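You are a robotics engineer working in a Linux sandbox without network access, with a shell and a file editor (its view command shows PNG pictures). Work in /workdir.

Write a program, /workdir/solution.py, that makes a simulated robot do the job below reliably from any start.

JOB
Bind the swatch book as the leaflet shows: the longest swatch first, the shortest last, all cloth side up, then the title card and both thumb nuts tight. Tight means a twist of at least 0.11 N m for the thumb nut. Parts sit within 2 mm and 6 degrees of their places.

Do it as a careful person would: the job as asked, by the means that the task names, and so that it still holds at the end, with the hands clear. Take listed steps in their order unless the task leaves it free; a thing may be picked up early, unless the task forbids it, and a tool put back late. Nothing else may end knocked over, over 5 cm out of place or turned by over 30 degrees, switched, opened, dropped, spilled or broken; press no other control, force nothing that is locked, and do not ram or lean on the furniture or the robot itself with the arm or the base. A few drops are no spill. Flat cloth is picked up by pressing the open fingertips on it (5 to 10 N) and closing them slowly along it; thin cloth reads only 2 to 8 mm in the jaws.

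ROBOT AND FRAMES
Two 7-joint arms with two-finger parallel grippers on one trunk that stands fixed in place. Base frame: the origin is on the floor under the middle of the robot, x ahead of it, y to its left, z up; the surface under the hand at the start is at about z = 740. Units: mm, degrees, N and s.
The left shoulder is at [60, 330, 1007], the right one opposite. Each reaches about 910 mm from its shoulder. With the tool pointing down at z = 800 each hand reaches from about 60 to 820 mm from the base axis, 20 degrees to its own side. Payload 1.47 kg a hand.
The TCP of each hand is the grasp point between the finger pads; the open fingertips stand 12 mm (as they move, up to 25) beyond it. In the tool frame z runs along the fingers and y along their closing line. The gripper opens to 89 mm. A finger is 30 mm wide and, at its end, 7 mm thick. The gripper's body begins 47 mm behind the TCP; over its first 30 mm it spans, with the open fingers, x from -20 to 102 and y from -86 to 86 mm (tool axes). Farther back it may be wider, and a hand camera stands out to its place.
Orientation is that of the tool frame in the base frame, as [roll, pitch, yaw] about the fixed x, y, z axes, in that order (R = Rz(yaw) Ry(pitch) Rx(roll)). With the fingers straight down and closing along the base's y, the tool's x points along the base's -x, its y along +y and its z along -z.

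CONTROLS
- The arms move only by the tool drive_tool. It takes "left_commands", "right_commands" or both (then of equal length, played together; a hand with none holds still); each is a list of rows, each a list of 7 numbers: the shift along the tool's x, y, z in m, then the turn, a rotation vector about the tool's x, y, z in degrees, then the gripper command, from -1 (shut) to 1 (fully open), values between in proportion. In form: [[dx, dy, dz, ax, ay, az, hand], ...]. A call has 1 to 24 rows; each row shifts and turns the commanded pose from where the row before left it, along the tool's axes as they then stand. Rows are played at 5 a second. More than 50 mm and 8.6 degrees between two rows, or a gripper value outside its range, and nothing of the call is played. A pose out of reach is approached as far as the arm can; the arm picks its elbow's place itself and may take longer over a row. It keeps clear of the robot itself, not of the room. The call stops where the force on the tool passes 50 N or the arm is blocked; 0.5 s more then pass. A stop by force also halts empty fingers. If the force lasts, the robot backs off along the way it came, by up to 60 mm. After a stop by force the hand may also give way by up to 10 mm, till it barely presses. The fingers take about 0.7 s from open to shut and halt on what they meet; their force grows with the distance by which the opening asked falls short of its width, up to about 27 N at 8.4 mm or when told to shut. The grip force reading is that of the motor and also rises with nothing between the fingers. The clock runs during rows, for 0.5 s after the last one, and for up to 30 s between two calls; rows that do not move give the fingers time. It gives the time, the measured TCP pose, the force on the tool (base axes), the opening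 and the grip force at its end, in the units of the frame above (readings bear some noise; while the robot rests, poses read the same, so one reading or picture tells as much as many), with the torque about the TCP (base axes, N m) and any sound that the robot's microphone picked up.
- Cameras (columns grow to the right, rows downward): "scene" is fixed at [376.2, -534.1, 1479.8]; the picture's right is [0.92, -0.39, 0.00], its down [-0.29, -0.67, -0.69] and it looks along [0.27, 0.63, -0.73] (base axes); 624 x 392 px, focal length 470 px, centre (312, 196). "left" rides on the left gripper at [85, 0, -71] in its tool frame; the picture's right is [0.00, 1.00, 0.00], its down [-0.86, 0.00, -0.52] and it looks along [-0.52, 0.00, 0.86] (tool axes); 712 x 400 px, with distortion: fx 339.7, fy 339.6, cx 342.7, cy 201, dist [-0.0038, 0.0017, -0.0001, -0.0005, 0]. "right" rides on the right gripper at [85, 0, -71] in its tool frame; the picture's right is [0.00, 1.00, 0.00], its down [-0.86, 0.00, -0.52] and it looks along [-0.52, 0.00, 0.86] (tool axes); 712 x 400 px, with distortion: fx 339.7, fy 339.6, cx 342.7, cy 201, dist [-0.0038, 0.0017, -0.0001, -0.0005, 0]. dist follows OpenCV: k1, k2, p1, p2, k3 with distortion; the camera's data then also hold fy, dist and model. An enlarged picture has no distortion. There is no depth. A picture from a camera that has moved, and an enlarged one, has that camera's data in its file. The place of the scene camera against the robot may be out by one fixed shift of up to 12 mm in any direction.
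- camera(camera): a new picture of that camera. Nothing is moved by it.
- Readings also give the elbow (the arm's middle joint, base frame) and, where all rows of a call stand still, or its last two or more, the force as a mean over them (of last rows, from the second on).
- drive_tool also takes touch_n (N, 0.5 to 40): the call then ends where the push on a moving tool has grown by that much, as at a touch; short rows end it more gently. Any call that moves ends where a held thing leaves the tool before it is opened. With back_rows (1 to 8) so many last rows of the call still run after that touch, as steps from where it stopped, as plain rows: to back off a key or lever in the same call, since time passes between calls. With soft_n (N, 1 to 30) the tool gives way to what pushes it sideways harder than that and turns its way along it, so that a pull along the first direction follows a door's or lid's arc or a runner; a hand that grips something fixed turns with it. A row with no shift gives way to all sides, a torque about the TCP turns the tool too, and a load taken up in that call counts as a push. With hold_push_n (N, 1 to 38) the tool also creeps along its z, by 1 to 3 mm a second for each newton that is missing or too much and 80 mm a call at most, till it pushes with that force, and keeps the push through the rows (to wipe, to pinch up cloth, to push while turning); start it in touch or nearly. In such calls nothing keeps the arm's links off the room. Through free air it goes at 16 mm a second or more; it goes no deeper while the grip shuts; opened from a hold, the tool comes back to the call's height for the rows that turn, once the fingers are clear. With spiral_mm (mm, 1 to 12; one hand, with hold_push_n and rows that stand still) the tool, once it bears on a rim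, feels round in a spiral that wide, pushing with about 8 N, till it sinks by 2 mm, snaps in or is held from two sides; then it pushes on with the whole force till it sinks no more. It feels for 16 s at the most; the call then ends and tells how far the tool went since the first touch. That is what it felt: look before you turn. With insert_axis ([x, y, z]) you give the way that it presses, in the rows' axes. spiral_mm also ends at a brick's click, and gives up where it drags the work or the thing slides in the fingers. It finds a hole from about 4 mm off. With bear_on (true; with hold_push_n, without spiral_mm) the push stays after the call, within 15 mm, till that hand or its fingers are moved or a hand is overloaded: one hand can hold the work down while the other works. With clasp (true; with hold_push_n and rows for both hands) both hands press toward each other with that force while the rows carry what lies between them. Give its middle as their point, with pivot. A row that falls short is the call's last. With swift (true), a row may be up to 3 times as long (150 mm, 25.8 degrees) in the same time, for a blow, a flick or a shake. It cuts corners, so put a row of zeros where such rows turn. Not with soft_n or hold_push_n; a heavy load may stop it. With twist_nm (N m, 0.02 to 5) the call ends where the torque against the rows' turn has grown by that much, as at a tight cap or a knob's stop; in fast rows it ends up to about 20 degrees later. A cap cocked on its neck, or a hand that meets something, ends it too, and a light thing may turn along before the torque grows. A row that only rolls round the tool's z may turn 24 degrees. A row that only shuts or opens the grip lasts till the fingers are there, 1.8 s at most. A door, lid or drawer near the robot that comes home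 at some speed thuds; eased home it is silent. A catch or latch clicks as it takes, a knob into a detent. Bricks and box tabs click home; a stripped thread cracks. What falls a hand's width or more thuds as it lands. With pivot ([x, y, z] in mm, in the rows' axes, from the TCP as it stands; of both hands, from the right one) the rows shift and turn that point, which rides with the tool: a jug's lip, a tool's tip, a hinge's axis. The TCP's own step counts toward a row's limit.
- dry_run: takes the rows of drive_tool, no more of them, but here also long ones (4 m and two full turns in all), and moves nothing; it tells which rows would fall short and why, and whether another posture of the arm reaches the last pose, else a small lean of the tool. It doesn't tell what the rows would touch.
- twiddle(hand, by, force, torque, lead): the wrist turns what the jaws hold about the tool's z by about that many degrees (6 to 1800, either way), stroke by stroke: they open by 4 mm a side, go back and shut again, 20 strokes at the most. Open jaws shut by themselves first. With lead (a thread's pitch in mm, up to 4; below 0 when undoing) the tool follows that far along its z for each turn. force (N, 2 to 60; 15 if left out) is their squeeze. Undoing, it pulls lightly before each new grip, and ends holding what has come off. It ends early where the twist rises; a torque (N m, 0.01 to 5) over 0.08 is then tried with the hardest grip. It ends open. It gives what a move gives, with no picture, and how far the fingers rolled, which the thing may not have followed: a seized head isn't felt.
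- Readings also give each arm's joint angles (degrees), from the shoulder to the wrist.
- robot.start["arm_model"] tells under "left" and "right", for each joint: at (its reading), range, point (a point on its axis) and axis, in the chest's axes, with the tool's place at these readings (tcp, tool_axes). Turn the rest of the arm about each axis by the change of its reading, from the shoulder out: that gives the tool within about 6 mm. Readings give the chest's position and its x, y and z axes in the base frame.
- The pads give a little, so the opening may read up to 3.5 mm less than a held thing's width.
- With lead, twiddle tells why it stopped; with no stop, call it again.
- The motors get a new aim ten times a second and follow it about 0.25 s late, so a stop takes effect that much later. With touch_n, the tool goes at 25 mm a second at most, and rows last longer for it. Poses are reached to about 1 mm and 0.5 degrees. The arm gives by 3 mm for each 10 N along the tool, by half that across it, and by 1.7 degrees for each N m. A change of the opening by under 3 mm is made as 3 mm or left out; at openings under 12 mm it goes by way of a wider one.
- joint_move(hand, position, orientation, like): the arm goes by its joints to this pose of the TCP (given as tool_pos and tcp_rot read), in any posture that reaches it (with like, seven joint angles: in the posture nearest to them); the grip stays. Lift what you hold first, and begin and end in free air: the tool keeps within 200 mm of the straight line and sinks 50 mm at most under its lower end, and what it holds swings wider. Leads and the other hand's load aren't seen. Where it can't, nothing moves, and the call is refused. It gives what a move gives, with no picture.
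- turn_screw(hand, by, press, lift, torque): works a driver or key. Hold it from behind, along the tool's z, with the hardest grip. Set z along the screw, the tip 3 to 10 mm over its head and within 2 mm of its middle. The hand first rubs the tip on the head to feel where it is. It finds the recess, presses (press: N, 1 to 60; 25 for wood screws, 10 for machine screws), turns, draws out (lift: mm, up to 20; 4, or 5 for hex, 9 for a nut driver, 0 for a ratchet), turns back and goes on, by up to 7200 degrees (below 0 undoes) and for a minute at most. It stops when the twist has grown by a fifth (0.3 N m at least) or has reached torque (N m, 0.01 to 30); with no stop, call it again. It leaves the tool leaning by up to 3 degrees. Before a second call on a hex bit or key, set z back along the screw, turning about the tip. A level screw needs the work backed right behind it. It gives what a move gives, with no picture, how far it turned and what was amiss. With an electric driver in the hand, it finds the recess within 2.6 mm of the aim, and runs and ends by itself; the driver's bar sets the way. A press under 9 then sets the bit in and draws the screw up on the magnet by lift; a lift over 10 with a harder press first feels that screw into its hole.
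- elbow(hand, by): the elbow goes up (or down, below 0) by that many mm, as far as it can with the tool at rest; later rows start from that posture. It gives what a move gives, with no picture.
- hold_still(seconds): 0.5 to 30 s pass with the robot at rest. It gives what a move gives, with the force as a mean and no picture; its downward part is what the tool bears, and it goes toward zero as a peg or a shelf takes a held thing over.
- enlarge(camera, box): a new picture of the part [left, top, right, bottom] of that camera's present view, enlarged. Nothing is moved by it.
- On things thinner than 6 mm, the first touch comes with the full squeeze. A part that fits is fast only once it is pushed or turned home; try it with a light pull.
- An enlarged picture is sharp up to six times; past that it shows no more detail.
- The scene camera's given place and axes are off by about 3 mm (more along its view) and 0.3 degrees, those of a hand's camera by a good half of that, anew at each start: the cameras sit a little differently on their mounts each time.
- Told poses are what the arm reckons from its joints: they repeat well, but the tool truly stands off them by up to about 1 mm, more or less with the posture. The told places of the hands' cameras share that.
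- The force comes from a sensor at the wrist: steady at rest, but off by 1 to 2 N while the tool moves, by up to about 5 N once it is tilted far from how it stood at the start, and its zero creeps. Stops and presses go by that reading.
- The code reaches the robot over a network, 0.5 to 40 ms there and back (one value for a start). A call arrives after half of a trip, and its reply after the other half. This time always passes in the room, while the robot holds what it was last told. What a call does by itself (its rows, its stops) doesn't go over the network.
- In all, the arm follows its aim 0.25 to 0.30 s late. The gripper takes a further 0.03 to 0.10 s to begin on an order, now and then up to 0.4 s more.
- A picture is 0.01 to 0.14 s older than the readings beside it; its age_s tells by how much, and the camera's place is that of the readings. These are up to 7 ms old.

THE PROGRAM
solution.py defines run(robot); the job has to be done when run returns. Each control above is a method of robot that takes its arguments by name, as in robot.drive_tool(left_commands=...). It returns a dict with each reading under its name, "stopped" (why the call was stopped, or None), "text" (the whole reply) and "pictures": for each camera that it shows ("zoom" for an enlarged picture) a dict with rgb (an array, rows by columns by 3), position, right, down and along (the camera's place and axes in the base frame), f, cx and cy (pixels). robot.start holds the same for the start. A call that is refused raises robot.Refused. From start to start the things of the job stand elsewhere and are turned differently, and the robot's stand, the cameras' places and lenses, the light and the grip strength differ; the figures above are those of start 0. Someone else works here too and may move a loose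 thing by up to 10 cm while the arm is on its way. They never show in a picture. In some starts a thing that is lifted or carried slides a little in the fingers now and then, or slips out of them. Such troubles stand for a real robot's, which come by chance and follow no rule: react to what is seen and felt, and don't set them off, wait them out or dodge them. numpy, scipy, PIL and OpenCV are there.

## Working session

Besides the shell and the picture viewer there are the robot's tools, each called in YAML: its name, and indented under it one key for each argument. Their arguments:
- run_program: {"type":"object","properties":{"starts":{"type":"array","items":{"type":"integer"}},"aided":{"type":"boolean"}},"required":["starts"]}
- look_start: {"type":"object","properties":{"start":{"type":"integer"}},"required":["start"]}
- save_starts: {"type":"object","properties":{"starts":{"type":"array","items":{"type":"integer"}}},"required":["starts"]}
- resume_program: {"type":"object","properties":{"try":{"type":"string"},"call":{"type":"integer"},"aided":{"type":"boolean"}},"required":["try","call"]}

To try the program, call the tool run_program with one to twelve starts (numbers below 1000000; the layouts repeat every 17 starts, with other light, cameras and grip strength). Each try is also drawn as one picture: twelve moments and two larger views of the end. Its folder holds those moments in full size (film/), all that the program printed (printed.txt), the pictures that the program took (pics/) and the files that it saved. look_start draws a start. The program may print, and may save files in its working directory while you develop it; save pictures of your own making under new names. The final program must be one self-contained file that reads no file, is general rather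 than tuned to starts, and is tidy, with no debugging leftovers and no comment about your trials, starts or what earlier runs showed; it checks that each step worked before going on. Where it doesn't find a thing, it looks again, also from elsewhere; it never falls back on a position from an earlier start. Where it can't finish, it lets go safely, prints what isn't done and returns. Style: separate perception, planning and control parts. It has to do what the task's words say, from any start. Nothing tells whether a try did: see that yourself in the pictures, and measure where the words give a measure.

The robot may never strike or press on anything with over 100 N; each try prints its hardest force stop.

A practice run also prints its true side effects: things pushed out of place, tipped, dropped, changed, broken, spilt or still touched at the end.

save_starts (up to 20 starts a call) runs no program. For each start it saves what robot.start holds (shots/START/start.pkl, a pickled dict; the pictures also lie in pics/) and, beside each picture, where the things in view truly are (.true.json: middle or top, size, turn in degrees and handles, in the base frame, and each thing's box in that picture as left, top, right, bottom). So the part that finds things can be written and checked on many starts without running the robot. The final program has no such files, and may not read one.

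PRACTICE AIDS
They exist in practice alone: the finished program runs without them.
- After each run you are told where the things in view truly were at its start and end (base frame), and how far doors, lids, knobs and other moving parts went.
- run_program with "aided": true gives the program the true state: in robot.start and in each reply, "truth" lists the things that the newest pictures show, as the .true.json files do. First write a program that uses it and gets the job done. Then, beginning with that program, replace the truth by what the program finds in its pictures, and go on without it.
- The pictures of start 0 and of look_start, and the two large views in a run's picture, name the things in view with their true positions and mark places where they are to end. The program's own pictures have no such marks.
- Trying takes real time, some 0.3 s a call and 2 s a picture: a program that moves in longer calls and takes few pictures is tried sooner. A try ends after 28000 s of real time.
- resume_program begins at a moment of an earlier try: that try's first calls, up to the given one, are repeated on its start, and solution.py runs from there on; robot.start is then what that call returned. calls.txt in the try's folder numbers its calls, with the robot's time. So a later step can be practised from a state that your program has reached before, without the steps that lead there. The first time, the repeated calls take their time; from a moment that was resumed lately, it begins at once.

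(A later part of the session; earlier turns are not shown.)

```bash
cd /workdir && cat src/h_job.py
```

```text
# ======================================================================================
# The job
# ======================================================================================

PARKING = {"left": (330, 500, 1000), "right": (330, -500, 1000)}
TABLE_SPOTS = ((650, 190), (650, -50), (650, 430), (760, 190), (470, 190), (470, -200))     # in the base frame
BOOK_SPOTS = ((-70, 0), (-70, 100), (-70, -100), (-170, 0), (30, 0))            # in the book's frame
BOARD_SPOTS = ((-50, 0), (-50, 290), (80, 120), (80, -220), (-50, -290))
FURTHER_SPOTS = ((-130, -190), (-50, -520), (-250, -450), (-250, -150), (-250, 150), (-130, 190), (-50, 520),
                 (-250, 450), (80, 400), (80, -450))
TAIL_SPOTS = ((-60, 0, 0), (-30, 70, 0), (-90, -70, 0))                         # in a card's frame
SURVEY_HEIGHT, TRAVEL_HEIGHT = 310.0, 75.0     # of the camera and of the empty hand over the table
IN_JAWS, ON_STACK = (3, 0.3, 5, 2, 5, 1), (1, 1, 4, 1.5, 2, 2)                  # how loosely a card's pose is known
CLEARANCE = 14.0
TOUCH = 6.0
TIGHT = 0.15
TRIES = 12


class Unfinished(Exception):
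    """The job can't be brought to its end."""


class Workplace:
    """Both arms and what they have seen. One arm works at a time; the other waits aside."""

    def __init__(self, robot):
        self.scene = Scene()
        self.arms = {hand: Arm(robot, hand) for hand in HANDS}
        self.arm = None
        self.held = self.grip = self.last_nut_spot = None
        self.slides = []                       # those that were tried: (from where, which way)

    # ---- getting about

    def prepare(self):
        for self.arm in reversed(self.arms.values()):
            self.arm.unwind()
            self.park()

    def park(self):
        self.go(shift(*PARKING[self.arm.hand]) @ leaning(0))
        if self.arm.twisted:
            self.arm.untwist()

    def relief(self, *without):
        return Relief(self.scene, (self.held, *without), berth=FINGER_GAP) if self.scene.leaflet is not None else None

    def travel(self, hand, tool):
        if hand != self.arm.hand or (self.arm.twisted and not self.held):
            self.park()
            self.arm = self.arms[hand]
        self.go(tool)

    def go(self, tool):
        """An empty hand opens wide and travels high; a loaded one stays low, so that a fall is short."""
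        if self.held:
            load = np.vstack([gripper_points(round(self.grip.width)),
                              carry(inverse(self.grip.hold), box_points(self.held.box))])
            lowest = -np.inf
        else:
            self.arm.opening, load, lowest = OPEN, gripper_points(round(OPEN)), self.scene.table + TRAVEL_HEIGHT
        self.arm.move(*route(self.arm.hand, self.arm.tool, tool, self.relief(), load, CLEARANCE, lowest))

    # ---- looking

    def views(self, spots, height=SURVEY_HEIGHT, hands=HANDS):
        """Pictures from over those of the spots that a hand can look at."""
        for spot in spots:
            place = viewpoint(np.array([*spot[:2], self.scene.table]), height, self.arm.hand, self.relief(), hands)
            if place:
                self.travel(*place)
                yield self.arm.look()

    def around_book(self, spots):
        return [carry(self.scene.book, (*spot, 0)) for spot in spots]

    def sight_posts(self, view, search, places=HOLE_PLACES, height_known=True):
        """Takes the book's pose anew from its posts; tells whether they showed."""
        loose = (3, 3, 0.01 if height_known else 3, 0.01, 0.01, 2 if len(places) > 1 else 0.01)
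        pose = locate(view, lambda *at: post_edges(*at, places), self.scene.book, search, loose, 0.5)
        if pose is not None:
            self.scene.set_book(pose)
        return pose is not None

    def find_the_book(self, spots):
        """Finds the book by its rails and then, from close by, by its posts; tells whether it did."""
        scene = self.scene
        known = scene.book is not None
        for view in self.views(spots):
            pose = find_book(view, scene.table)
            if pose is not None and not view.shows(carry(pose, box_of(RAILS[2], RAIL_TOP, RAIL_TOP) + (25, 0, 0))):
                pose = find_book(next(self.views([carry(pose, (-40, 0, 0))]), view), scene.table)
            if pose is None and known:
                pose = locate(view, rail_edges, scene.book, 2, (1, 1, 0.2, 0.1, 0.1, 0.5), 0.55)
            if pose is None:
                continue
            if known and scene.on_posts(pose, 4):
                return True
            scene.set_book(pose)
            tool = scene.book @ shift(-30, 0, 50) @ leaning(10)
            self.travel(min(HANDS, key=lambda hand: strain(hand, tool) + (hand != self.arm.hand)), tool)
            view = self.arm.look_closely(carry(scene.book, box_of((-20, -38, 20, 38), -10, 0)))
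            if self.sight_posts(view, 9, height_known=known) or known:
                return True
        return False

    def survey(self):
        scene = self.scene
        if not self.find_the_book(TABLE_SPOTS):
            raise Unfinished("the book's back and its posts were not found")
        scene.table = scene.book[2, 3] - POST_HEIGHT - BACK_THICKNESS - BOARD_THICKNESS
        views = list(self.views(self.around_book(BOARD_SPOTS)))
        scene.leaflet = find_leaflet(views, scene.book, scene.table)
        for view in views:
            scene.take_in_cards(view)
        for view in views:
            scene.take_in_nuts(view)
        if not self.search(lambda: all(card.sharpness for card in scene.cards), self.around_book(FURTHER_SPOTS)):
            raise Unfinished(f"{next(card for card in scene.cards if not card.sharpness).name} was not found")
        scene.note_blocks()

    def take_in(self, view):
        self.scene.take_in_cards(view)
        self.scene.take_in_nuts(view)

    def search(self, found, spots):
        """Looks at one spot after another until found() holds, and at each unmeasured swatch from above."""
        scene, views = self.scene, self.views(spots)
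        while not found():
            if scene.strangers and not all(card.sharpness for card in scene.cards):
                stranger = scene.strangers[0]
                for view in self.views(carry(stranger.pose, TAIL_SPOTS), 0.85 * SURVEY_HEIGHT):
                    self.take_in(view)
                    if stranger not in scene.strangers:
                        break
                else:
                    scene.strangers.remove(stranger)
                    scene.unmeasured.append(stranger)
                continue
            view = next(views, None)
            if view is None:
                return False
            self.take_in(view)
        return True

    def spots_from(self, point):
        """Where to seek a thing that was last at a point: there, around it, then everywhere."""
        everywhere = self.around_book(BOARD_SPOTS + FURTHER_SPOTS)
        return [point, *(point + ring(110, count=4)), *sorted(everywhere, key=lambda p: np.linalg.norm(p - point))]

    def confirm(self, thing, view):
        """Takes the pose of a thing anew from close by, and notes what lies around it."""
        if isinstance(thing, Card):
            pose = locate(view, thing.edges, thing.pose, 9, (4, 4, 5, 6, 6, 4), 0.75)
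        else:
            fit, thing.likeness = fit_nut(view, thing.pose[:3, 3], 9), np.inf
            pose = fit and fit.pose
        if pose is None:
            self.scene.lose(thing)
            self.take_in(view)
            raise Mishap(f"{thing.name} is no longer where it was")
        thing.pose, thing.sharpness = untilted(pose, UP, 1.5), np.inf
        self.take_in(view)
        thing.pose = (self.scene.settled_card if isinstance(thing, Card) else self.scene.settled_nut)(view, thing)

    # ---- taking and putting down

    def approach(self, thing, plan):
        """Brings a hand over a thing. plan() gives a grip or None; it is asked again after each look."""
        grip = plan()
        for _ in range(3):
            if grip and in_sight(raised(grip.tool, LOOK_HEIGHT), thing.pose[:3, 3]):
                self.travel(grip.hand, raised(grip.tool, LOOK_HEIGHT))
                view = self.arm.look()
            else:
                view = next(self.views([thing.pose[:3, 3]], 0.55 * SURVEY_HEIGHT, [grip.hand] if grip else HANDS), None)
            if view:
                self.confirm(thing, view)
            looked_for, grip = grip, plan()
            if not grip or (looked_for and grip.hand == looked_for.hand):
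                break
        return grip

    def slide(self, thing, slide):
        self.slides.append((thing.pose, slide.way))
        self.travel(slide.hand, raised(slide.tool, 50))
        arm = self.arm
        arm.set_jaws(slide.opening)
        arm.move(raised(slide.tool, 2 * PUSH_DEPTH))
        arm.feel(slide.tool, TOUCH / 2, 1.5)
        if slide.presses:
            arm.drag(slide.way, TOUCH)
        else:
            arm.feel(shift(*slide.way) @ arm.tool, TOUCH, 5.0)
            arm.feel(shift(*-2 * unit(slide.way)) @ arm.tool, TOUCH)
        arm.ease()
        arm.move(raised(arm.tool, 40))
        thing.pose, thing.sharpness = slide.end, FAINT

    def pick_up(self, thing, grip):
        """Feels down beside the thing, to firm ground if the grip reaches that far, and shuts the jaws."""
        if grip.hand != self.arm.hand or not close_to(self.arm.tool, raised(grip.tool, LOOK_HEIGHT)):
            self.travel(grip.hand, raised(grip.tool, LOOK_HEIGHT))
        arm, tool = self.arm, grip.tool
        fingers = carry(tool, gripper_points(round(grip.opening)))
        room, ground = (self.relief(*without).room(fingers, 0) for without in ([thing], self.scene.loose))
        stretch = tip_reach(grip.width) - tip_reach(grip.opening)
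        above = withdrawn(tool, grip.depth + 3)
        arm.opening = grip.opening
        arm.move(raised(above, max(arm.tool[2, 3] - above[2, 3] - 10, 0)), above)
        arm.settle(above, np.zeros(3), 1.2)
        touched = arm.feel(withdrawn(tool, -ground - 1) if ground < stretch + 0.7 and ground <= room else tool, TOUCH)
        if touched and arm.tool[2, 3] - tool[2, 3] + stretch > grip.depth - grip.least_depth + 1.5:
            self.scene.lose(thing)
            raise Mishap(f"the fingers met something beside {thing.name}")
        arm.set_jaws(0)
        hold = inverse(grip.pose) @ raised(tool, arm.tool[2, 3] - tool[2, 3])
        self.held, self.grip = thing, replace(grip, hold=hold)
        if not self.still_held():
            raise Mishap(f"the jaws missed {thing.name}")
        arm.ease()

    def still_held(self):
        return abs(self.arm.width - self.grip.width) < 4

    def held_pose(self):
        return self.arm.tool @ inverse(self.grip.hold)

    def let_go(self):
        """Opens the jaws a little and draws the hand straight up."""
        self.held.pose, self.held = self.held_pose(), None
        self.arm.set_jaws(self.grip.opening)
        self.arm.move(raised(self.arm.tool, 40))

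    def lowest_tool(self, pose):
        """The tool's pose that brings the held thing to a pose, or as near over it as the fingers fit."""
        tool = pose @ self.grip.hold
        room = room_for_jaws(self.relief(), tool, self.grip.width, self.grip.opening, 2)
        return raised(tool, max(FINGER_GAP - room, 0))

    def put_down(self, pose):
        thing, tool = self.held, self.lowest_tool(pose)
        self.travel(self.arm.hand, raised(tool, CLEARANCE))
        self.arm.feel(raised(tool, -1), TOUCH / 2)
        self.let_go()
        thing.pose, thing.sharpness = pose if isinstance(thing, Card) else level_pose(pose[:3, 3]), FAINT

    def free_hand(self):
        """What the hand still holds goes to a free place, or else back to where it was taken."""
        if self.held and self.still_held():
            places = free_places(self.scene, self.relief(), self.held) + [(99, self.grip.pose)]
            with suppress(Mishap):
                self.put_down(min(places, key=lambda at: at[0] + strain(self.arm.hand, at[1] @ self.grip.hold))[1])
        if self.held:
            self.scene.lose(self.held)
            self.let_go()

    def recover(self):
        """After a mishap the hand is freed, and the book is checked for having shifted."""
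        self.free_hand()
        self.find_the_book(self.around_book(BOOK_SPOTS))


class Binder(Workplace):
    """The steps of the job."""

    def persist(self, step, *arguments):
        for attempt in range(TRIES):
            try:
                if attempt:
                    self.recover()
                return step(*arguments)
            except Mishap as mishap:
                print(f"Trying again: {mishap}.")
                last = mishap
        raise Unfinished(str(last))

    def take_or_shift(self, thing, goal=None):
        """Takes a thing with a grip that reaches the goal, and tells so. Where there is none, it sets the thing
        down at a free place or slides it to where the jaws find room."""
        def grip_for(goals, pose, relief, final=False, least_depth=FIRM_DEPTH):
            there, depth = replace(thing, pose=pose), min(9.0, -self.scene.stack_top - 4)
            grips = card_grips(there, depth, least_depth, final) if isinstance(thing, Card) else nut_grips(there, final)
            return choose_grip(grips, goals, relief, self.arm.hand)

        def plan():
            relief = self.relief(thing)
            direct = goal is not None and grip_for([(0, goal)], thing.pose, relief, final=True)
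            return direct or grip_for(free_places(self.scene, relief, thing), thing.pose, relief)

        grip = self.approach(thing, plan)
        if not grip:
            relief = self.relief(thing)
            places = free_places(self.scene, relief, thing)
            tried = [way for start, way in self.slides if distance(start, thing.pose) < SLIDE_STEP / 2]
            slide = choose_slide(thing, lambda pose: grip_for(places, pose, relief), relief, self.arm.hand, tried)
            if slide:
                self.slide(thing, slide)
                return False
            grip = grip_for(places, thing.pose, relief, least_depth=BARE_DEPTH)
        if not grip:
            raise Mishap(f"there is no room to take {thing.name}")
        self.pick_up(thing, grip)
        if grip.goal is not goal:
            self.put_down(grip.goal)
        return grip.goal is goal

    def fetch(self, thing, goal):
        """Gets a thing into a hand that reaches the goal, after clearing away what would be in its way."""
        for _ in range(6):
            obstacle = self.scene.obstacle_to(thing)
            if obstacle:
                self.take_or_shift(obstacle)
            elif self.take_or_shift(thing, goal):
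                return
        raise Mishap(f"no hand brings {thing.name} to the posts")

    # ---- cards

    def bind(self, card):
        scene = self.scene
        if card.sharpness or not self.fell_onto_posts(card):
            self.seek(card)
            self.fetch(card, scene.book @ shift(-15))
            if not any(self.thread(card) for _ in range(3)):
                raise Mishap(f"{card.name} would not go onto the posts")
            self.let_go()
        seat = scene.next_seat
        pose = self.sight_card(card.stacked_edges, seat, ON_STACK)
        threaded = pose is not None and scene.on_posts(pose, 4) and pose[2, 3] < scene.book[2, 3] + 1
        if not threaded or (abs(pose[2, 3] - seat[2, 3]) > 1.5 and not self.press_home(seat)):
            scene.lose(card)
            raise Mishap(f"{card.name} doesn't lie on the stack")
        if abs(carry(inverse(seat) @ pose, card.box.mean(0))[1]) > 1.2 and self.square(card, seat):
            pose = self.sight_card(card.stacked_edges, seat, ON_STACK)
        if pose is None or not scene.on_posts(pose, 4):
            scene.lose(card)
            raise Mishap(f"{card.name} has left the posts")
        card.pose = level_pose(seat[:3, 3], heading_of(pose[:3, 0]))
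        scene.cards.remove(card)
        scene.bound.append(card)

    def fell_onto_posts(self, card):
        scene = self.scene
        if not scene.on_posts(card.pose, 20):
            return False
        self.travel(*viewpoint(scene.book[:3, 3], 120, self.arm.hand, self.relief()))
        pose = self.sight_card(card.stacked_edges, scene.next_seat, ON_STACK)
        return pose is not None and scene.on_posts(pose, 2.5) and -1.5 < (pose - scene.next_seat)[2, 3]

    def seek(self, card):
        if not self.search(lambda: card.sharpness, self.spots_from(carry(card.pose, (-40, 0, 0)))):
            if len(self.scene.unmeasured) != 1 or card.is_title:
                raise Unfinished(f"{card.name} was not found")
            card.pose, card.sharpness = self.scene.unmeasured.pop().pose, FAINT

    def sight_card(self, model, guess, loose):
        view = self.arm.look_closely(carry(guess, box_of((-42, -38, 20, 38), 0, 0)))
        return locate(view, model, guess, 3, loose, 0.45)

    def press_home(self, seat):
        """Presses on the top card with the shut fingertips, between the posts; tells whether it is at its seat."""
        arm, lookout = self.arm, self.arm.tool
        tools = [seat @ shift(-2) @ on_corner(lean, 0) for lean in (10, 20, 30, 40)]
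        tool = min(tools, key=lambda tool: strain(arm.hand, tool))
        over_tips = raised(tool, self.scene.book[2, 3] - seat[2, 3] + 8)
        arm.set_jaws(0)
        arm.move(raised(over_tips, 10), over_tips)
        arm.feel(raised(tool, -6), 2 * TOUCH)
        miss = arm.tool[2, 3] - tool[2, 3]
        arm.move(over_tips, lookout)
        return -2.4 < miss < 1.2

    def square(self, card, seat):
        """Shuts the jaws once on the sides of a card that lies askew on the posts; tells whether there was room."""
        arm, lookout, relief = self.arm, self.arm.tool, self.relief(card)
        grips = card_grips(replace(card, pose=seat), CARD_THICKNESS + 1, 2.0, True)
        grip = choose_grip(grips, None, relief, arm.hand, [arm.hand])
        if grip:
            arm.opening = grip.opening
            arm.move(raised(grip.tool, 30))
            arm.settle(raised(grip.tool, 8), np.zeros(3), 0.5)
            arm.feel(grip.tool, TOUCH)
            arm.set_jaws(0)
            arm.set_jaws(grip.opening)
            arm.move(raised(grip.tool, 30), lookout)
        return grip is not None

    def thread(self, card):
        """Lowers the held card over both posts; tells whether they came through its holes."""
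        scene, arm, grip = self.scene, self.arm, self.grip
        self.travel(arm.hand, scene.book @ shift(-28, 0, 12) @ grip.hold)
        view = arm.look_closely(carry(scene.book, box_of((-70, -36, 10, 36), -6, 12)))
        pose = locate(view, card.edges, self.held_pose(), 8, IN_JAWS, 0.5)
        if pose is None or not self.still_held():
            raise Mishap(f"{card.name} doesn't show in the jaws")
        if not self.sight_posts(view, 5):
            raise Mishap("the posts don't show")
        grip.hold = inverse(untilted(pose, self.held_pose()[:3, 2], 1.5)) @ arm.tool
        over_tips = scene.book @ shift(z=CARD_THICKNESS + 4) @ grip.hold
        arm.move(raised(over_tips, 5))
        arm.settle(over_tips, inverse(grip.hold)[:3, 3], 0.6)
        arm.feel(self.lowest_tool(scene.next_seat), 2 * TOUCH)
        if not self.still_held():
            raise Mishap(f"{card.name} slipped out of the jaws")
        pose = self.sight_card(card.edges, self.held_pose(), IN_JAWS)
        return pose is not None and scene.on_posts(pose, 4) and pose[2, 3] < scene.book[2, 3] - 0.5

    # ---- nuts

    def close(self, y):
        """Puts a nut on the post at y, unless it has one, and turns it tight."""
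        scene = self.scene
        scene.tight_posts.discard(y)
        if y in scene.closed_posts:
            self.reach_for_nut(y)
        else:
            post = carry(scene.book, (0, y, 0))
            self.search(lambda: len(scene.nuts + scene.closed_posts) > 1, self.spots_from(self.last_nut_spot))
            if not scene.nuts:
                raise Unfinished(f"{Nut.name} was not found")
            nut = min(scene.nuts, key=lambda nut: np.linalg.norm(nut.pose[:3, 3] - post))
            try:
                self.fetch(nut, scene.book @ shift(0, y, NUT_HEIGHT / 2))
                self.set_on_post(nut, y)
            finally:
                self.last_nut_spot = (self.held_pose() if self.held else nut.pose)[:3, 3]
        bears = self.arm.run_down(THREAD_PITCH, TIGHT)
        self.arm.move(raised(self.arm.tool, 30))
        self.arm.unwind()
        pose = self.sight_nut(y)
        if not bears or carry(inverse(scene.book), pose[:3, 3])[2] > scene.stack_top + NUT_HEIGHT / 2 + 3:
            raise Mishap(f"{Nut.name} isn't tight yet")
        scene.tight_posts.add(y)

    def set_on_post(self, nut, y):
        """Lowers the held nut until it bears on the post's tip."""
        scene, arm, grip = self.scene, self.arm, self.grip
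        self.travel(arm.hand, scene.book @ shift(-24, y, NUT_HEIGHT / 2 + 9) @ grip.hold)
        view = arm.look_closely(carry(scene.book, box_of((-36, y - 14, 6, y + 14), -6, 23)))
        pose = locate(view, Nut.edges, self.held_pose(), 5, (2, 0.3, 2, 0.5, 6, 0.1), 0.4)
        if pose is None or not self.still_held():
            raise Mishap(f"{nut.name} doesn't show in the jaws")
        in_tool = inverse(arm.tool) @ pose
        grip.hold = inverse(untilted(pose, UP, 3)) @ arm.tool
        if abs(in_tool[0, 3]) > 1.6 or angle_between(in_tool[:3, 2], -UP) > 6:
            raise Mishap(f"{nut.name} sits askew in the jaws")
        if not self.sight_posts(view, 4, (y,)):
            raise Mishap("the post doesn't show")
        on_tip = scene.book @ shift(0, y, NUT_HEIGHT / 2) @ turn(x=180) @ shift(*-in_tool[:3, 3])
        arm.settle(raised(on_tip, 3), in_tool[:3, 3], 0.5)
        if not arm.feel(raised(on_tip, -7), TOUCH / 2, 1.0) or not self.still_held():
            raise Mishap(f"{nut.name} doesn't bear on the post")
        scene.nuts.remove(nut)
        scene.closed_posts.append(y)
        self.held = None

    def sight_nut(self, y):
        """The pose of the nut on the post at y: it lies where the line of sight passes the post."""
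        scene = self.scene
        seat = scene.book @ shift(0, y, scene.stack_top + NUT_HEIGHT / 2)
        tool = raised(seat, 55) @ leaning(0)
        self.travel(min(HANDS, key=lambda hand: strain(hand, tool) + (hand != self.arm.hand)), tool)
        view = self.arm.look_closely(carry(seat, Nut.box * 1.6))
        pose = locate(view, Nut.edges, raised(seat, 2), 4, (0.05, 0.7, 4, 2, 2, 0.1), 0.5)
        if pose is None:
            scene.closed_posts.remove(y)
            self.last_nut_spot = seat[:3, 3]
            raise Mishap(f"{Nut.name} doesn't sit on its post")
        return pose

    def reach_for_nut(self, y):
        """Brings the open jaws around a nut that is on its post."""
        middle = self.sight_nut(y)[:3, 3]
        tool = level_pose(middle, heading_of(self.scene.book[:3, 0])) @ turning_hold()
        self.arm.opening = 2 * NUT_RADIUS + 9
        self.arm.move(raised(tool, 14))
        self.arm.settle(raised(tool, 14), np.zeros(3), 0.5)
        if self.arm.feel(tool, TOUCH):
            raise Mishap(f"the fingers met something beside {Nut.name}")

    # ---- the whole

    def work(self):
        self.prepare()
        self.survey()
        for card in list(self.scene.cards):
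            self.persist(self.bind, card)
        self.last_nut_spot = self.scene.book[:3, 3]
        for y in (*HOLE_PLACES, HOLE_PLACES[0]):       # the second nut may take load off the first
            self.persist(self.close, y)
        self.park()

    def give_up(self):
        """Puts down what is held and draws the hand back."""
        for step in (self.free_hand, self.park):
            with suppress(Mishap, self.arm.robot.Refused):
                step()

    def left_to_do(self):
        loose = [side for side, y in zip(("right", "left"), HOLE_PLACES) if y not in self.scene.tight_posts]
        return [f"bind {card.name}" for card in self.scene.cards] + [f"make the {side} nut tight" for side in loose]


def run(robot):
    binder = Binder(robot)
    try:
        binder.work()
        print("The book is bound and both nuts are tight.")
    except (Unfinished, Mishap, robot.Refused) as trouble:
        binder.give_up()
        print(f"Not done, because {trouble}. Left to do: {', '.join(binder.left_to_do())}.")
```

```bash
cd /workdir && cat src/f_plan.py
```

```text
# ======================================================================================
# Planning
# ======================================================================================

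SHOULDERS = {"left": np.array([60.0, 330.0, 1007.0]), "right": np.array([60.0, -330.0, 1007.0])}
UPPER_ARM, FOREARM, FOREARM_BEND, WRIST_OFFSET, WRIST_TO_TCP = 297.7, 351.2, 12.75, 76.0, 247.0
LOOK_HEIGHT = 55.0           # a thing is looked at from this far over its grip
NEAREST_GROUND = 380.0       # nothing is put down nearer to the robot
RIGHTING_LEAN = 62.0         # the hand's swing that lets a lying nut drop onto its end
ROUTE_STEP, TURN_STEP = 36.0, 8.0
FINGER_GAP = 1.5             # the least room under the fingers where they must not touch
FIRM_DEPTH, BARE_DEPTH = 2.4, 0.5          # how far down a card's sides the fingers should reach, and must
SLIDE_STEP, LONGEST_SLIDE = 9.0, 150.0
PUSH_GAP, PUSH_DEPTH = 5.0, 7.0            # how far behind a thing the fingertips go down, and how far under its top


def leaning(lean, heading=0.0):
    """The tool pointing down, its camera toward the heading, its fingers then swung that way by lean."""
    return turn(z=heading) @ turn(y=-lean) @ turn(x=180)


def on_corner(lean, width):
    """The tool's pose that has the fingers' lowest corner at the origin."""
    return leaning(lean) @ shift(FINGER_HALF_WIDTH, 0, -tip_reach(width))


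def tool_heading(tool):
    """The way that the camera's side of the tool faces, read off the jaws' level closing line."""
    return heading_of(tool[:3, 1]) + 90


def bearing(hand, point):
    return heading_of(point - SHOULDERS[hand])


def wrist_roll(hand, tool):
    return (tool_heading(tool) - bearing(hand, tool[:3, 3]) + 180) % 360 - 180


def strain(hand, tool):
    """What a pose costs the arm: it grows near full stretch, a straight wrist and the end of its roll."""
    axis = tool[:3, 2]
    span = tool[:3, 3] - WRIST_TO_TCP * axis - SHOULDERS[hand]
    along, across = span @ axis, np.linalg.norm(np.cross(span, axis)) - WRIST_OFFSET
    stretch = np.hypot(along, across)
    spare = UPPER_ARM + FOREARM - stretch
    if spare < 8 or stretch < 200:
        return np.inf
    droop = np.degrees(np.arccos((FOREARM ** 2 + stretch ** 2 - UPPER_ARM ** 2) / (2 * FOREARM * stretch)))
    bend = np.degrees(np.arctan2(across, along)) - droop - FOREARM_BEND
    roll = abs(wrist_roll(hand, tool))
    if bend < 10 or roll > 140:
        return np.inf
    return max(40 - spare, 0) / 10 + max(30 - bend, 0) / 7 + max(roll - 60, 0) / 40


@lru_cache(maxsize=None)
def gripper_points(opening):
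    """Points all over the gripper, in the tool frame."""
    points = []
    for low, high in np.vstack([finger_boxes(opening), BODY_BOXES]):
        step = 3 if high[2] > 5 else 8
        grid = np.array(list(product(*(np.linspace(a, b, int((b - a) / step) + 2) for a, b in zip(low, high)))))
        points.append(grid[(np.isclose(grid, low) | np.isclose(grid, high)).any(1)])
    return np.vstack(points)


def room_for_jaws(relief, tool, width, opening, margin):
    """How far jaws that grip a width at this pose, and come or go with their tips as deep, could sink."""
    opened = tool @ shift(z=tip_reach(width) - tip_reach(opening))
    return min(relief.room(carry(pose, gripper_points(round(gap))), margin)
               for pose, gap in ((tool, width), (opened, opening)))


def withdrawn(tool, way):
    """The tool drawn that far up, square to the line on which its jaws close."""
    return shift(*way * unit(UP - tool[:3, 1] * tool[2, 1])) @ tool


@dataclass
class Grip:
    """One way to take a thing. Of the poses that a round thing may be said to have, pose is the one meant."""
    pose: np.ndarray
    hold: np.ndarray           # the tool's pose in the thing's frame, once the jaws are shut
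    width: float
    depth: float               # how far the fingers reach down its side
    least_depth: float
    cost: float
    hand: str = None
    opening: float = None      # of the jaws on their way in
    goal: np.ndarray = None    # the thing's pose where it is to go

    @property
    def tool(self):
        return self.pose @ self.hold


def card_grips(card, depth, least_depth, for_threading):
    """Across the long edges, with the camera toward the holes. For threading, the camera has to see past them.
    A card with one edge on the ground is better taken askew, by jaws more level than it lies."""
    farthest, roll = -card.rectangle[0] - 4, np.degrees(np.arcsin(card.pose[2, 1]))
    if for_threading:
        styles = product(range(0, 43, 6), np.arange(14, min(farthest, 62) + 1, 4))
        askews, best, tolerance = {np.clip(roll, -5, 5)}, min(farthest - 4, 45), 20
    else:
        styles = [*product((0, 10, 24, 36), np.linspace(farthest, -2, int(farthest / 10))),
                  (0, farthest + 11), (0, farthest + 22)]
        askews, best, tolerance = {np.clip(roll, -most, most) for most in (0, 10, 22)}, farthest / 2 - 8, 40
    for (lean, behind), askew in product(styles, askews):
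        edge = carry(turn(x=abs(askew)), (0, CARD_WIDTH / 2, 0))
        hold = shift(-behind) @ turn(x=-askew) @ shift(z=-depth - edge[2]) @ on_corner(lean, 2 * edge[1])
        yield Grip(card.pose, hold, 2 * edge[1], depth, least_depth,
                   abs(lean - 10) / 12 + abs(behind - best) / tolerance + abs(askew) / 15)


def turning_hold():
    """The tool's pose in the frame of a nut that it turns."""
    return shift(-FINGER_HALF_WIDTH, 0, NUT_HEIGHT / 2 - 10) @ on_corner(0, 2 * NUT_RADIUS)


def nut_grips(nut, for_turning):
    """Across the knurling. A nut that is to be turned has to lie on the tool's axis."""
    width, middle = 2 * NUT_RADIUS, nut.pose[:3, 3]
    if not nut.upright:
        for side in () if for_turning else (0, 180):
            pose = level_pose(middle, heading_of(nut.pose[:3, 2]) + side) @ turn(y=90)
            hold = turn(y=-90) @ shift(-5, 0, 1 - NUT_RADIUS) @ on_corner(0, width)
            yield Grip(pose, hold, width, 2 * NUT_RADIUS - 1, NUT_RADIUS + 3, 0)
        return
    styles = [(0, 15, 10)] if for_turning else [(0, 15, 11), (0, 7, 11), (0, 23, 11), (15, 6, 12), (25, 5, 12),
                                                (35, 5, 12), (42, 4, 12)]
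    for (lean, behind, depth), heading in product(styles, range(0, 360, 10)):
        hold = shift(-behind, 0, NUT_HEIGHT / 2 - depth) @ on_corner(lean, width)
        least = depth - (1.5 if for_turning else 6 if lean == 0 else 4)
        yield Grip(level_pose(middle, heading), hold, width, depth, least, lean / 20 + (lean == 0 and behind != 15))


def choose_grip(grips, goals, relief, hand_at_work, hands=HANDS):
    """The cheapest grip with which one hand reaches the thing and one of its goals, given as (cost, pose);
    None if there is none. Without goals it only has to reach the thing."""
    options, ends = [], {}
    for grip, hand in product(grips, hands):
        key = hand, grip.hold.tobytes()
        if key not in ends:
            ends[key] = min(((strain(hand, goal @ grip.hold) + cost, goal) for cost, goal in goals),
                            key=lambda end: end[0], default=(np.inf, None)) if goals is not None else (0, None)
        cost = grip.cost + ends[key][0] + (hand != hand_at_work)
        if np.isfinite(cost):
            cost += max(strain(hand, grip.tool), strain(hand, raised(grip.tool, LOOK_HEIGHT)))
            options.append(replace(grip, hand=hand, goal=ends[key][1], cost=cost))
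    best = None
    for grip in sorted((grip for grip in options if np.isfinite(grip.cost)), key=lambda grip: grip.cost):
        if best and grip.cost >= best.cost:
            break
        for spare, margin, penalty in ((14, 4, 0.0), (10, 3, 1.0), (8, 2, 2.5), (6, 1, 5.0)):
            lost = max(-room_for_jaws(relief, grip.tool, grip.width, grip.width + spare, margin), 0)
            cost = grip.cost + penalty + lost * (1 + 4 * abs(grip.tool[2, 0]))      # shallow grips need level tips
            if grip.depth - lost >= grip.least_depth and (not best or cost < best.cost):
                best = replace(grip, cost=cost, opening=grip.width + spare, depth=grip.depth - lost,
                               hold=inverse(grip.pose) @ withdrawn(grip.tool, lost))
            if not lost:
                break
    return best


def free_places(scene, relief, thing):
    """Level, empty places to put a thing down, from where one hand can take it on to the posts: (cost, pose)."""
    def cost_of(pose):
        onward = min(sum(strain(hand, at @ shift(-20, 0, 20) @ leaning(lean)) for at in (pose, scene.book)) + lean / 5
                     for hand, lean in product(HANDS, (0, 15, 30) if is_card else (0,)))
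        return onward + distance(pose, thing.pose) / 150

    is_card = isinstance(thing, Card)
    outline = underside(thing.box, 6) * (1, 1.3, 0) if is_card else np.vstack([ring(22), ring(10)])
    places = []
    for x, y, heading in product(range(-330, 71, 20), range(-550, 551, 25), (0, 90, -90) if is_card else (0,)):
        pose = scene.book @ level_pose((x, y, 0), heading)
        pose[2, 3] = scene.ground(pose[:3, 3])
        around = carry(pose, outline)
        if around[:, 0].min() > NEAREST_GROUND and relief.room(around, 10) > -1 \
                and relief.under(around).min() > pose[2, 3] - 1:
            places.append((cost_of(pose), pose))
    places = sorted((place for place in places if np.isfinite(place[0])), key=lambda place: place[0])[:60]
    if is_card:
        goals = [(cost + 3, raised(pose, CARD_THICKNESS)) for cost, pose in places]
        if relief.room(carry(thing.home, underside(thing.box)), 1) > -1 and np.isfinite(cost_of(thing.home)):
            goals.append((cost_of(thing.home), thing.home))
        return goals
    if thing.upright:
        return [(cost, pose @ shift(z=NUT_HEIGHT / 2) @ turn(z=heading))
                for (cost, pose), heading in product(places, (-45, 0, 45))]
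    return [(cost, pose @ shift(z=10) @ turn(z=heading) @ turn(y=90 - RIGHTING_LEAN))
            for (cost, pose), heading in product(places, (-90, -60, 60, 90))]


@dataclass
class Slide:
    """One way to slide a thing along: by pushing its side with the fingertips, or else by pressing on it."""
    tool: np.ndarray           # the pose toward which the tool feels down
    opening: float
    way: np.ndarray            # of the tool
    presses: bool
    cost: float
    hand: str = None
    end: np.ndarray = None     # the thing's pose afterwards


def slide_poses(thing, step, relief):
    """The poses through which a thing passes when it is slid along step by step, until it meets something."""
    points, pose = box_points(thing.box), thing.pose
    for _ in range(int(LONGEST_SLIDE / SLIDE_STEP)):
        slack = min(relief.room(carry(pose, points), -1), 0) - 1
        blocked = any(relief.room(carry(pose, points) + share * step, -1) < slack for share in (0.33, 0.67, 1))
        pose = shift(*step) @ pose
        if blocked or carry(pose, thing.box.mean(0))[0] < NEAREST_GROUND:
            return
        pose = relief.rested(pose, thing.box, -1) if isinstance(thing, Card) else pose
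        yield pose


def pushes(thing, end, relief):
    """The fingertips go down behind the thing, as deep as they find room on all their way."""
    way = (end - thing.pose)[:3, 3] * (1, 1, 0)
    ahead, aside = unit(way), np.cross(UP, unit(way))
    points, middle = box_points(thing.box, 2), carry(thing.pose, thing.box.mean(0))
    along, across = (carry(thing.pose, points) - middle) @ ahead, (carry(thing.pose, points) - middle) @ aside
    for offset, opening, lean, quarter in product((0, 7, -7, 14, -14), (14, 0), (0, 15, 30), range(4)):
        contact = points[(along < along.min() + 3) & (abs(across - offset) < 4)]
        posture = leaning(lean, heading_of(ahead) + 90 * quarter)
        gripper = carry(posture, gripper_points(opening))
        tips = gripper[gripper[:, 2] < gripper[:, 2].min() + 10]
        if not len(contact) or (lean and quarter != 2):
            continue
        top = min(carry(pose, contact)[:, 2].max() for pose in (thing.pose, end))
        place = middle + offset * aside + (along.min() - PUSH_GAP - (tips @ ahead).max()) * ahead
        place[2] = top - PUSH_DEPTH - tips[:, 2].min()
        run = way + PUSH_GAP * ahead
        rooms = [relief.room(gripper + place + share * run, 2) for share in np.linspace(0, 1, 16)]
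        sink = min(rooms[0] if min(rooms) > rooms[0] - 0.5 else min(rooms) - FINGER_GAP, 0)
        if PUSH_DEPTH + sink >= FIRM_DEPTH:
            tool = shift(*place + (sink - 1.5 * (sink == rooms[0])) * UP) @ posture
            yield Slide(tool, opening, run, False, abs(offset) / 5 + (opening == 0) + lean / 15 - sink / 3)


def presses(thing, end, relief):
    """The shut fingertips on its middle take along a thing that lies flat, but not surely."""
    top = carry(thing.pose, thing.box.mean(0)) + UP * np.ptp(thing.box[:, 2]) / 2
    for lean, heading in product((0, 15, 30), (0, -45, 45)) if thing.pose[2, 2] > 0.99 else ():
        tool = shift(*top) @ turn(z=heading) @ on_corner(lean, 0) @ shift(-FINGER_HALF_WIDTH * (lean == 0))
        if relief.room(carry(tool, gripper_points(0)), 2) > -2:
            yield Slide(raised(tool, -PUSH_DEPTH), 0, (end - thing.pose)[:3, 3] * (1, 1, 0), True, 25 + lean / 15)


def choose_slide(thing, grip_at, relief, hand_at_work, tried):
    """Where the jaws find no room: the cheapest slide to a pose at which grip_at(pose) finds a grip; None if
    there is none. The ways in tried have failed."""
    best = Slide(None, 0, None, False, np.inf)
    for twelfth in sorted(range(12), key=lambda twelfth: twelfth % 3):
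        step = carry(turn(z=heading_of(thing.pose[:3, 0]) + 30 * twelfth), (SLIDE_STEP, 0, 0))
        kinds = (presses,) if twelfth % 3 and isinstance(thing, Card) else (pushes, presses)
        if any(angle_between(step, way) < 20 for way in tried) or (best.cost < 25 and pushes not in kinds):
            continue
        had_grip = False
        for count, end in enumerate(slide_poses(thing, step, relief)):
            if count / 2 >= best.cost:
                break
            grip = grip_at(end)
            for kind, hand in product(kinds if grip else (), HANDS):
                for slide in kind(thing, end, relief):
                    cost = (slide.cost + count / 2 + grip.cost / 3 + 3 * (not had_grip) + (hand != hand_at_work)
                            + max(strain(hand, tool) for tool in (slide.tool, shift(*slide.way) @ slide.tool)))
                    best = replace(slide, cost=cost, hand=hand, end=end) if cost < best.cost else best
            had_grip = bool(grip)
    return best if best.hand else None


def close_to(tool, other):
    return distance(tool, other) < 25 and np.linalg.norm(rotation_vector(inverse(tool) @ other)) < 20


def in_sight(tool, point):
    return angle_between(carry(inverse(tool), point) - CAMERA_PLACE, CAMERA_SIGHT) < 24


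def viewpoint(spot, height, hand_at_work, relief=None, hands=HANDS):
    """The hand and tool pose from which to look at a spot, with the camera that far over it."""
    options = []
    for hand, lean, share in product(hands, (0, 10, 20, 30, 40, 50), (0, 0.5, 1)):
        posture = leaning(lean, share * bearing(hand, spot))
        sight = posture[:3, :3] @ CAMERA_SIGHT
        tool = shift(*spot + sight * height / sight[2]) @ posture @ shift(*-CAMERA_PLACE)
        if not relief or relief.room(carry(tool, gripper_points(round(OPEN))), 12) > 15:
            options.append((strain(hand, tool) + abs(lean - 22) / 15 + share + 1.5 * (hand != hand_at_work), hand, tool))
    cost, hand, tool = min(options, key=lambda option: option[0], default=(np.inf, None, None))
    return (hand, tool) if np.isfinite(cost) else None


def steps(start, end, stride):
    """Poses from start to end, that far apart at most and no more than one row's turn."""
    rotation, way = rotation_vector(inverse(start) @ end), end[:3, 3] - start[:3, 3]
    count = int(np.ceil(max(np.linalg.norm(way) / stride, np.linalg.norm(rotation) / TURN_STEP) - 1e-3))
    return [shift(*share * way) @ start @ turn(*share * rotation) for share in np.arange(1, count + 1) / max(count, 1)]


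def route(hand, start, end, relief, load, clearance, lowest):
    """Waypoints that keep the load, given as points in the tool frame, that clear over the relief and not
    under the height lowest. They draw back toward the robot where that spares a climb."""
    def drawn_back(way):
        limit = max(start[0, 3], end[0, 3]) - way
        turns = [start, *(shift(x=min(limit - pose[0, 3], 0)) @ pose for pose in (start, end)), end]
        rolls = [wrist_roll(hand, pose) for pose in turns[1:3]]
        if abs(rolls[0] - rolls[1]) > 120:
            middle = (turns[1][:3, 3] + turns[2][:3, 3]) / 2
            turns.insert(2, shift(*middle) @ leaning(0, bearing(hand, middle) + np.mean(rolls)))
        poses = [start]
        for a, b in pairwise(turns):
            poses += steps(a, raised(b, a[2, 3] - b[2, 3]), ROUTE_STEP)
        least = []
        for pose in poses:
            points = carry(pose, load)
            room = min(points[:, 2].min() - lowest, relief.room(points, 8) - clearance if relief else np.inf)
            least.append(pose[2, 3] - room)
        least = ndimage.maximum_filter1d(least, 3, mode="nearest")
        heights = np.minimum(np.maximum.accumulate(least), np.maximum.accumulate(least[::-1])[::-1])
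        if np.isfinite(lowest):
            heights = np.maximum(heights, np.linspace(start[2, 3], end[2, 3], len(poses)))
        return [raised(pose, height - pose[2, 3]) for pose, height in zip(poses, heights)] + [end]

    def cost(poses):
        base = min(start[2, 3], end[2, 3])
        return sum(distance(a, b) * (1 + (b[2, 3] - base) / 25) for a, b in pairwise([start] + poses))

    return min((drawn_back(way) for way in (0, 30, 60, 90, 140, 200)), key=cost)
```

```bash
cd /workdir && cat src/e_scene.py
```

```text
# ======================================================================================
# Perception: what is known of the scene
# ======================================================================================

FAINT = 1e-9                 # the sharpness of a pose that any new sight replaces


class Scene:
    """The book, the leaflet and the loose parts as they were last seen."""

    def __init__(self):
        self.table = TABLE_ABOUT
        self.book = self.leaflet = None
        self.cards = [Card(length) for length in (*SWATCH_LENGTHS, TITLE_LENGTH)]      # the loose ones, in their order
        self.strangers = []                    # swatches that were seen without their tails
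        self.unmeasured = []                   # and those whose tails don't show from anywhere
        self.nuts, self.blocks = [], []
        self.bound = []                        # the cards on the posts, from the back up
        self.closed_posts = []                 # the places of the posts that carry a nut
        self.tight_posts = set()

    @property
    def stack_top(self):
        """The height of the top card, or of the back, in the book's frame."""
        return CARD_THICKNESS * len(self.bound) - POST_HEIGHT

    @property
    def next_seat(self):
        return self.book @ shift(z=self.stack_top + CARD_THICKNESS)

    @property
    def loose(self):
        return [thing for thing in self.cards + self.strangers + self.nuts if thing.sharpness]

    def lying_on(self, pose, rectangle):
        """The loose things that reach over a rectangle of a pose's xy plane."""
        def reaches_over(thing):
            points = carry(inverse(pose) @ thing.pose, box_points(thing.box))
            heights = points[within(points, rectangle, -2), 2]
            return len(heights) and heights.mean() > 0

        return [thing for thing in self.cards + self.nuts if thing.sharpness and reaches_over(thing)]

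    def obstacle_to(self, thing):
        """The next thing to clear away from the stack, or from a card that is to go there; None if all is clear."""
        def on_top_of(thing):
            return self.lying_on(thing.pose, thing.rectangle) if isinstance(thing, Card) else []

        area = thing.rectangle if isinstance(thing, Card) else self.bound[-1].rectangle
        on_stack = [other for other in self.lying_on(self.book @ shift(z=self.stack_top), area) if other is not thing]
        obstacle = next(iter(on_top_of(thing) + on_stack), None)
        return next(iter(on_top_of(obstacle)), obstacle)

    def set_book(self, pose):
        """Where the book has clearly shifted, the board has, with all that is on it."""
        pose = level_pose(pose[:3, 3], heading_of(pose[:3, 0]))
        if self.book is not None and not self.on_posts(pose, 3):
            motion = pose @ inverse(self.book)
            self.blocks = [motion @ block for block in self.blocks]
            for thing in self.cards + self.nuts + self.bound:
                if thing.pose is not None:
                    thing.pose, thing.sharpness = motion @ thing.pose, min(thing.sharpness, FAINT)
            for card in self.cards:
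                card.home = None if card.home is None else motion @ card.home
        self.book = pose

    def take_in_cards(self, view):
        z = self.table + BOARD_THICKNESS + BLOCK_SIZE[2] + CARD_THICKNESS
        for seen in find_swatches(view, z) + find_title(view, z) if self.cards else ():
            if self.believable(view, seen):
                self.merge_card(seen)
        self.strangers = [stranger for stranger in self.strangers
                          if not any(card.sharpness and card.lies_at(stranger.pose) for card in self.cards)]

    def believable(self, view, card):
        """The leaflet's drawings can pass for cards, and the posts for holes."""
        if self.behind_leaflet(view, card.pose[:3, 3]):
            return False
        if not all(self.before_post(view, carry(card.pose, (0, y, 0))) for y in HOLE_PLACES):
            return True
        return fit_edges(view, card.edges, card.pose, (3, 3, 5, 4, 4, 2)).support > 0.9

    def merge_card(self, seen):
        """A card is known again by its place or, if it was lost or moved, by its length."""
        alike = next((card for card in self.cards if card.length == seen.length), None)
        here = [card for card in self.cards if card.sharpness and card.lies_at(seen.pose)]
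        if alike and not alike.sharpness:
            known = alike
        elif here:
            known = here[0] if seen.sharpness > here[0].sharpness and here[0].is_title == seen.is_title else None
        elif self.on_posts(seen.pose, 12):
            known = None
        else:
            known = alike
            if not seen.length and not any(other.lies_at(seen.pose) for other in self.strangers + self.unmeasured):
                self.strangers.append(seen)
        if known:
            known.pose, known.sharpness = untilted(seen.pose, UP, 2.5), seen.sharpness

    def settled_nut(self, view, nut):
        """A nut's distance shows poorly. It rests on what lies under it."""
        middle, height = nut.pose[:3, 3], NUT_HEIGHT / 2 if nut.upright else NUT_RADIUS
        return shift(*Relief(self, self.nuts, with_posts=False).resting(view, middle, height) - middle) @ nut.pose

    def settled_card(self, view, card):
        """A card's tilt shows poorly. Of the ways in which it can rest, the one most like what was seen is taken."""
        def unlikeness(pose):
            roll, pitch, _ = rotation_vector(inverse(card.pose) @ pose)
            return np.linalg.norm([(pose[2, 3] - card.pose[2, 3]) / 1.5, roll / 2.5, pitch / 4])

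        reliefs = Relief(self, [card]), Relief(self, self.loose, with_posts=False)
        poses = [relief.rested(card.pose, card.box, margin) for relief, margin in product(reliefs, (-3, 0))]
        best = min(poses, key=unlikeness)
        if unlikeness(best) > 2.5:
            return card.pose
        return shift(*view.at_height(card.pose[:3, 3], best[2, 3]) - best[:3, 3]) @ best

    def take_in_nuts(self, view):
        """Other yellow spots can pass for nuts: only the likeliest are kept, one for each open post."""
        relief = Relief(self, self.nuts, with_posts=False)
        for seen in find_nuts(view, self.table + BOARD_THICKNESS + NUT_HEIGHT / 2, relief):
            spot = seen.pose[:3, 3]
            if self.behind_leaflet(view, spot) or self.before_post(view, spot):
                continue
            known = next((nut for nut in self.nuts if np.hypot(*(nut.pose[:3, 3] - spot)[:2]) < NUT_HEIGHT), seen)
            known.likeness = max(known.likeness, seen.likeness)
            if known is seen:
                self.nuts.append(seen)
            elif seen.sharpness > known.sharpness:
                known.pose, known.sharpness = seen.pose, seen.sharpness
        self.nuts = sorted(self.nuts, key=lambda nut: -nut.likeness)[:len(HOLE_PLACES) - len(self.closed_posts)]

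    def lose(self, thing):
        """The thing isn't where it was; what lies around it may have shifted, too."""
        self.nuts = [nut for nut in self.nuts if nut is not thing]
        for other in self.cards + self.nuts:
            other.sharpness = min(other.sharpness, FAINT)
        thing.sharpness, self.strangers, self.unmeasured = 0.0, [], []

    def note_blocks(self):
        """The blocks that the cards rest on stay behind when these are taken."""
        z = self.table + BOARD_THICKNESS + BLOCK_SIZE[2] + CARD_THICKNESS
        for card in self.cards:
            card.home = level_pose((*card.pose[:2, 3], z), heading_of(card.pose[:3, 0]))
            for x in (0, 2 * HEADER_END - card.length):
                self.blocks.append(card.home @ shift(x, 0, -CARD_THICKNESS))

    def ground(self, point):
        on_board = within(carry(inverse(self.book), point), BOARD, 1.0)
        return self.table + BOARD_THICKNESS * on_board

    def on_posts(self, pose, tolerance=9.0):
        holes = [(0, y, 0) for y in HOLE_PLACES]
        return np.abs(carry(inverse(self.book) @ pose, holes) - holes)[:, :2].max() < tolerance

    def behind_leaflet(self, view, point):
        eye, point = carry(inverse(self.leaflet), [view.eye, point])
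        crossing = eye + (point - eye) * eye[2] / (eye[2] - point[2])
        return within(crossing, (0, -LEAFLET_WIDTH / 2, LEAFLET_LENGTH, LEAFLET_WIDTH / 2))

    def before_post(self, view, point):
        """Whether the line of sight through a point passes the brass of a post, or of the nut on it."""
        heights = self.book[2, 3] + np.arange(self.stack_top, 8, 2)
        ray = carry(inverse(self.book), [view.at_height(point, z) for z in heights])
        return any(np.hypot(ray[:, 0], ray[:, 1] - y).min() < (NUT_RADIUS + 2 if y in self.closed_posts else 6)
                   for y in HOLE_PLACES)

    def solids(self, without, with_posts, berth):
        """All that stands on the table, as (pose, box); the loose things are taken to be higher by berth."""
        board = -POST_HEIGHT - BACK_THICKNESS
        parts = [box_of(BOARD, board - BOARD_THICKNESS, board), box_of(BACK, board, -POST_HEIGHT)]
        parts += [box_of(rail, board, board + RAIL_HEIGHT) for rail in RAILS]
        if with_posts:
            parts += [box_of((-3, y - 3, 3, y + 3), board, 0) for y in HOLE_PLACES]
            parts += [Nut.box + (0, y, self.stack_top + NUT_HEIGHT / 2) for y in self.closed_posts]
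        block = corners(np.multiply(BLOCK_SIZE, (-0.5, -0.5, -1)), np.multiply(BLOCK_SIZE, (0.5, 0.5, 0)))
        leaflet = box_of((-6, -LEAFLET_WIDTH / 2 - 6, LEAFLET_LENGTH + 6, LEAFLET_WIDTH / 2 + 6), 0, 6)
        loose = [(raised(thing.pose, berth), thing.box) for thing in self.loose if thing not in without]
        return ([(self.book, box) for box in parts] + [(pose, block) for pose in self.blocks]
                + [(card.pose, card.box) for card in self.bound] + loose + [(self.leaflet, leaflet)])


class Relief:
    """The heights of all that stands on the table, on a 1 mm grid."""
    LOW, SIZE = np.array([150, -850]), (1050, 1800)

    def __init__(self, scene, without=(), with_posts=True, berth=0.0):
        slices = []
        for pose, box in scene.solids(without, with_posts, berth):
            low, high = box.min(0), box.max(0)
            steps = (np.abs(pose[2, :2]) * (high - low)[:2]).astype(int) + 2
            xs, ys = (np.linspace(low[axis], high[axis], steps[axis]) for axis in range(2))
            slices += [carry(pose, box_of((x0, y0, x1, y1), low[2], high[2]))
                       for (x0, x1), (y0, y1) in product(pairwise(xs), pairwise(ys))]
        heights = np.full(self.SIZE, scene.table, np.float32)
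        for points in sorted(slices, key=lambda points: points[:, 2].max()):
            outline = np.round(points[:, :2] - self.LOW)[:, ::-1].astype(np.int32)
            cv2.fillConvexPoly(heights, cv2.convexHull(outline), float(points[:, 2].max()))
        self.widened = {0: heights}

    def under(self, points, margin=0):
        """The greatest height within margin of each point; with a margin below 0, the least."""
        if margin not in self.widened:
            disc = cv2.getStructuringElement(cv2.MORPH_ELLIPSE, (2 * abs(margin) + 1,) * 2)
            self.widened[margin] = (cv2.dilate if margin > 0 else cv2.erode)(self.widened[0], disc)
        cells = np.clip(np.round(points[:, :2] - self.LOW).astype(int), 0, np.subtract(self.SIZE, 1))
        return self.widened[margin][cells[:, 0], cells[:, 1]]

    def room(self, points, margin):
        """How far the points could sink; below 0, how far they have to rise."""
        return (points[:, 2] - self.under(points, margin)).min()

    def rested(self, pose, box, margin):
        """The pose in which a flat thing comes to rest there: with its middle as low as the relief lets it be."""
        points = carry(pose, underside(box, 2))
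        middle = underside(box).mean(0)
        x, y, _ = carry(pose, middle)
        points[:, 2] = self.under(points, margin)
        faces = ConvexHull(np.vstack([points, (x, y, 0)])).equations
        faces = faces[faces[:, 2] > 0.05]
        heights = -(faces @ (x, y, 0, 1)) / faces[:, 2]
        tilt = swing(pose[:3, 2], faces[np.argmin(heights), :3])
        return shift(x, y, heights.min()) @ tilt @ shift(*-pose[:3, 3]) @ pose @ shift(*-middle)

    def resting(self, view, point, height):
        """The first place on the line of sight through a point that is that high over what lies under it."""
        ray = np.array([view.at_height(point, z) for z in point[2] + np.arange(45, -20, -0.2)])
        return ray[np.argmax(ray[:, 2] - height <= self.under(ray))]
```

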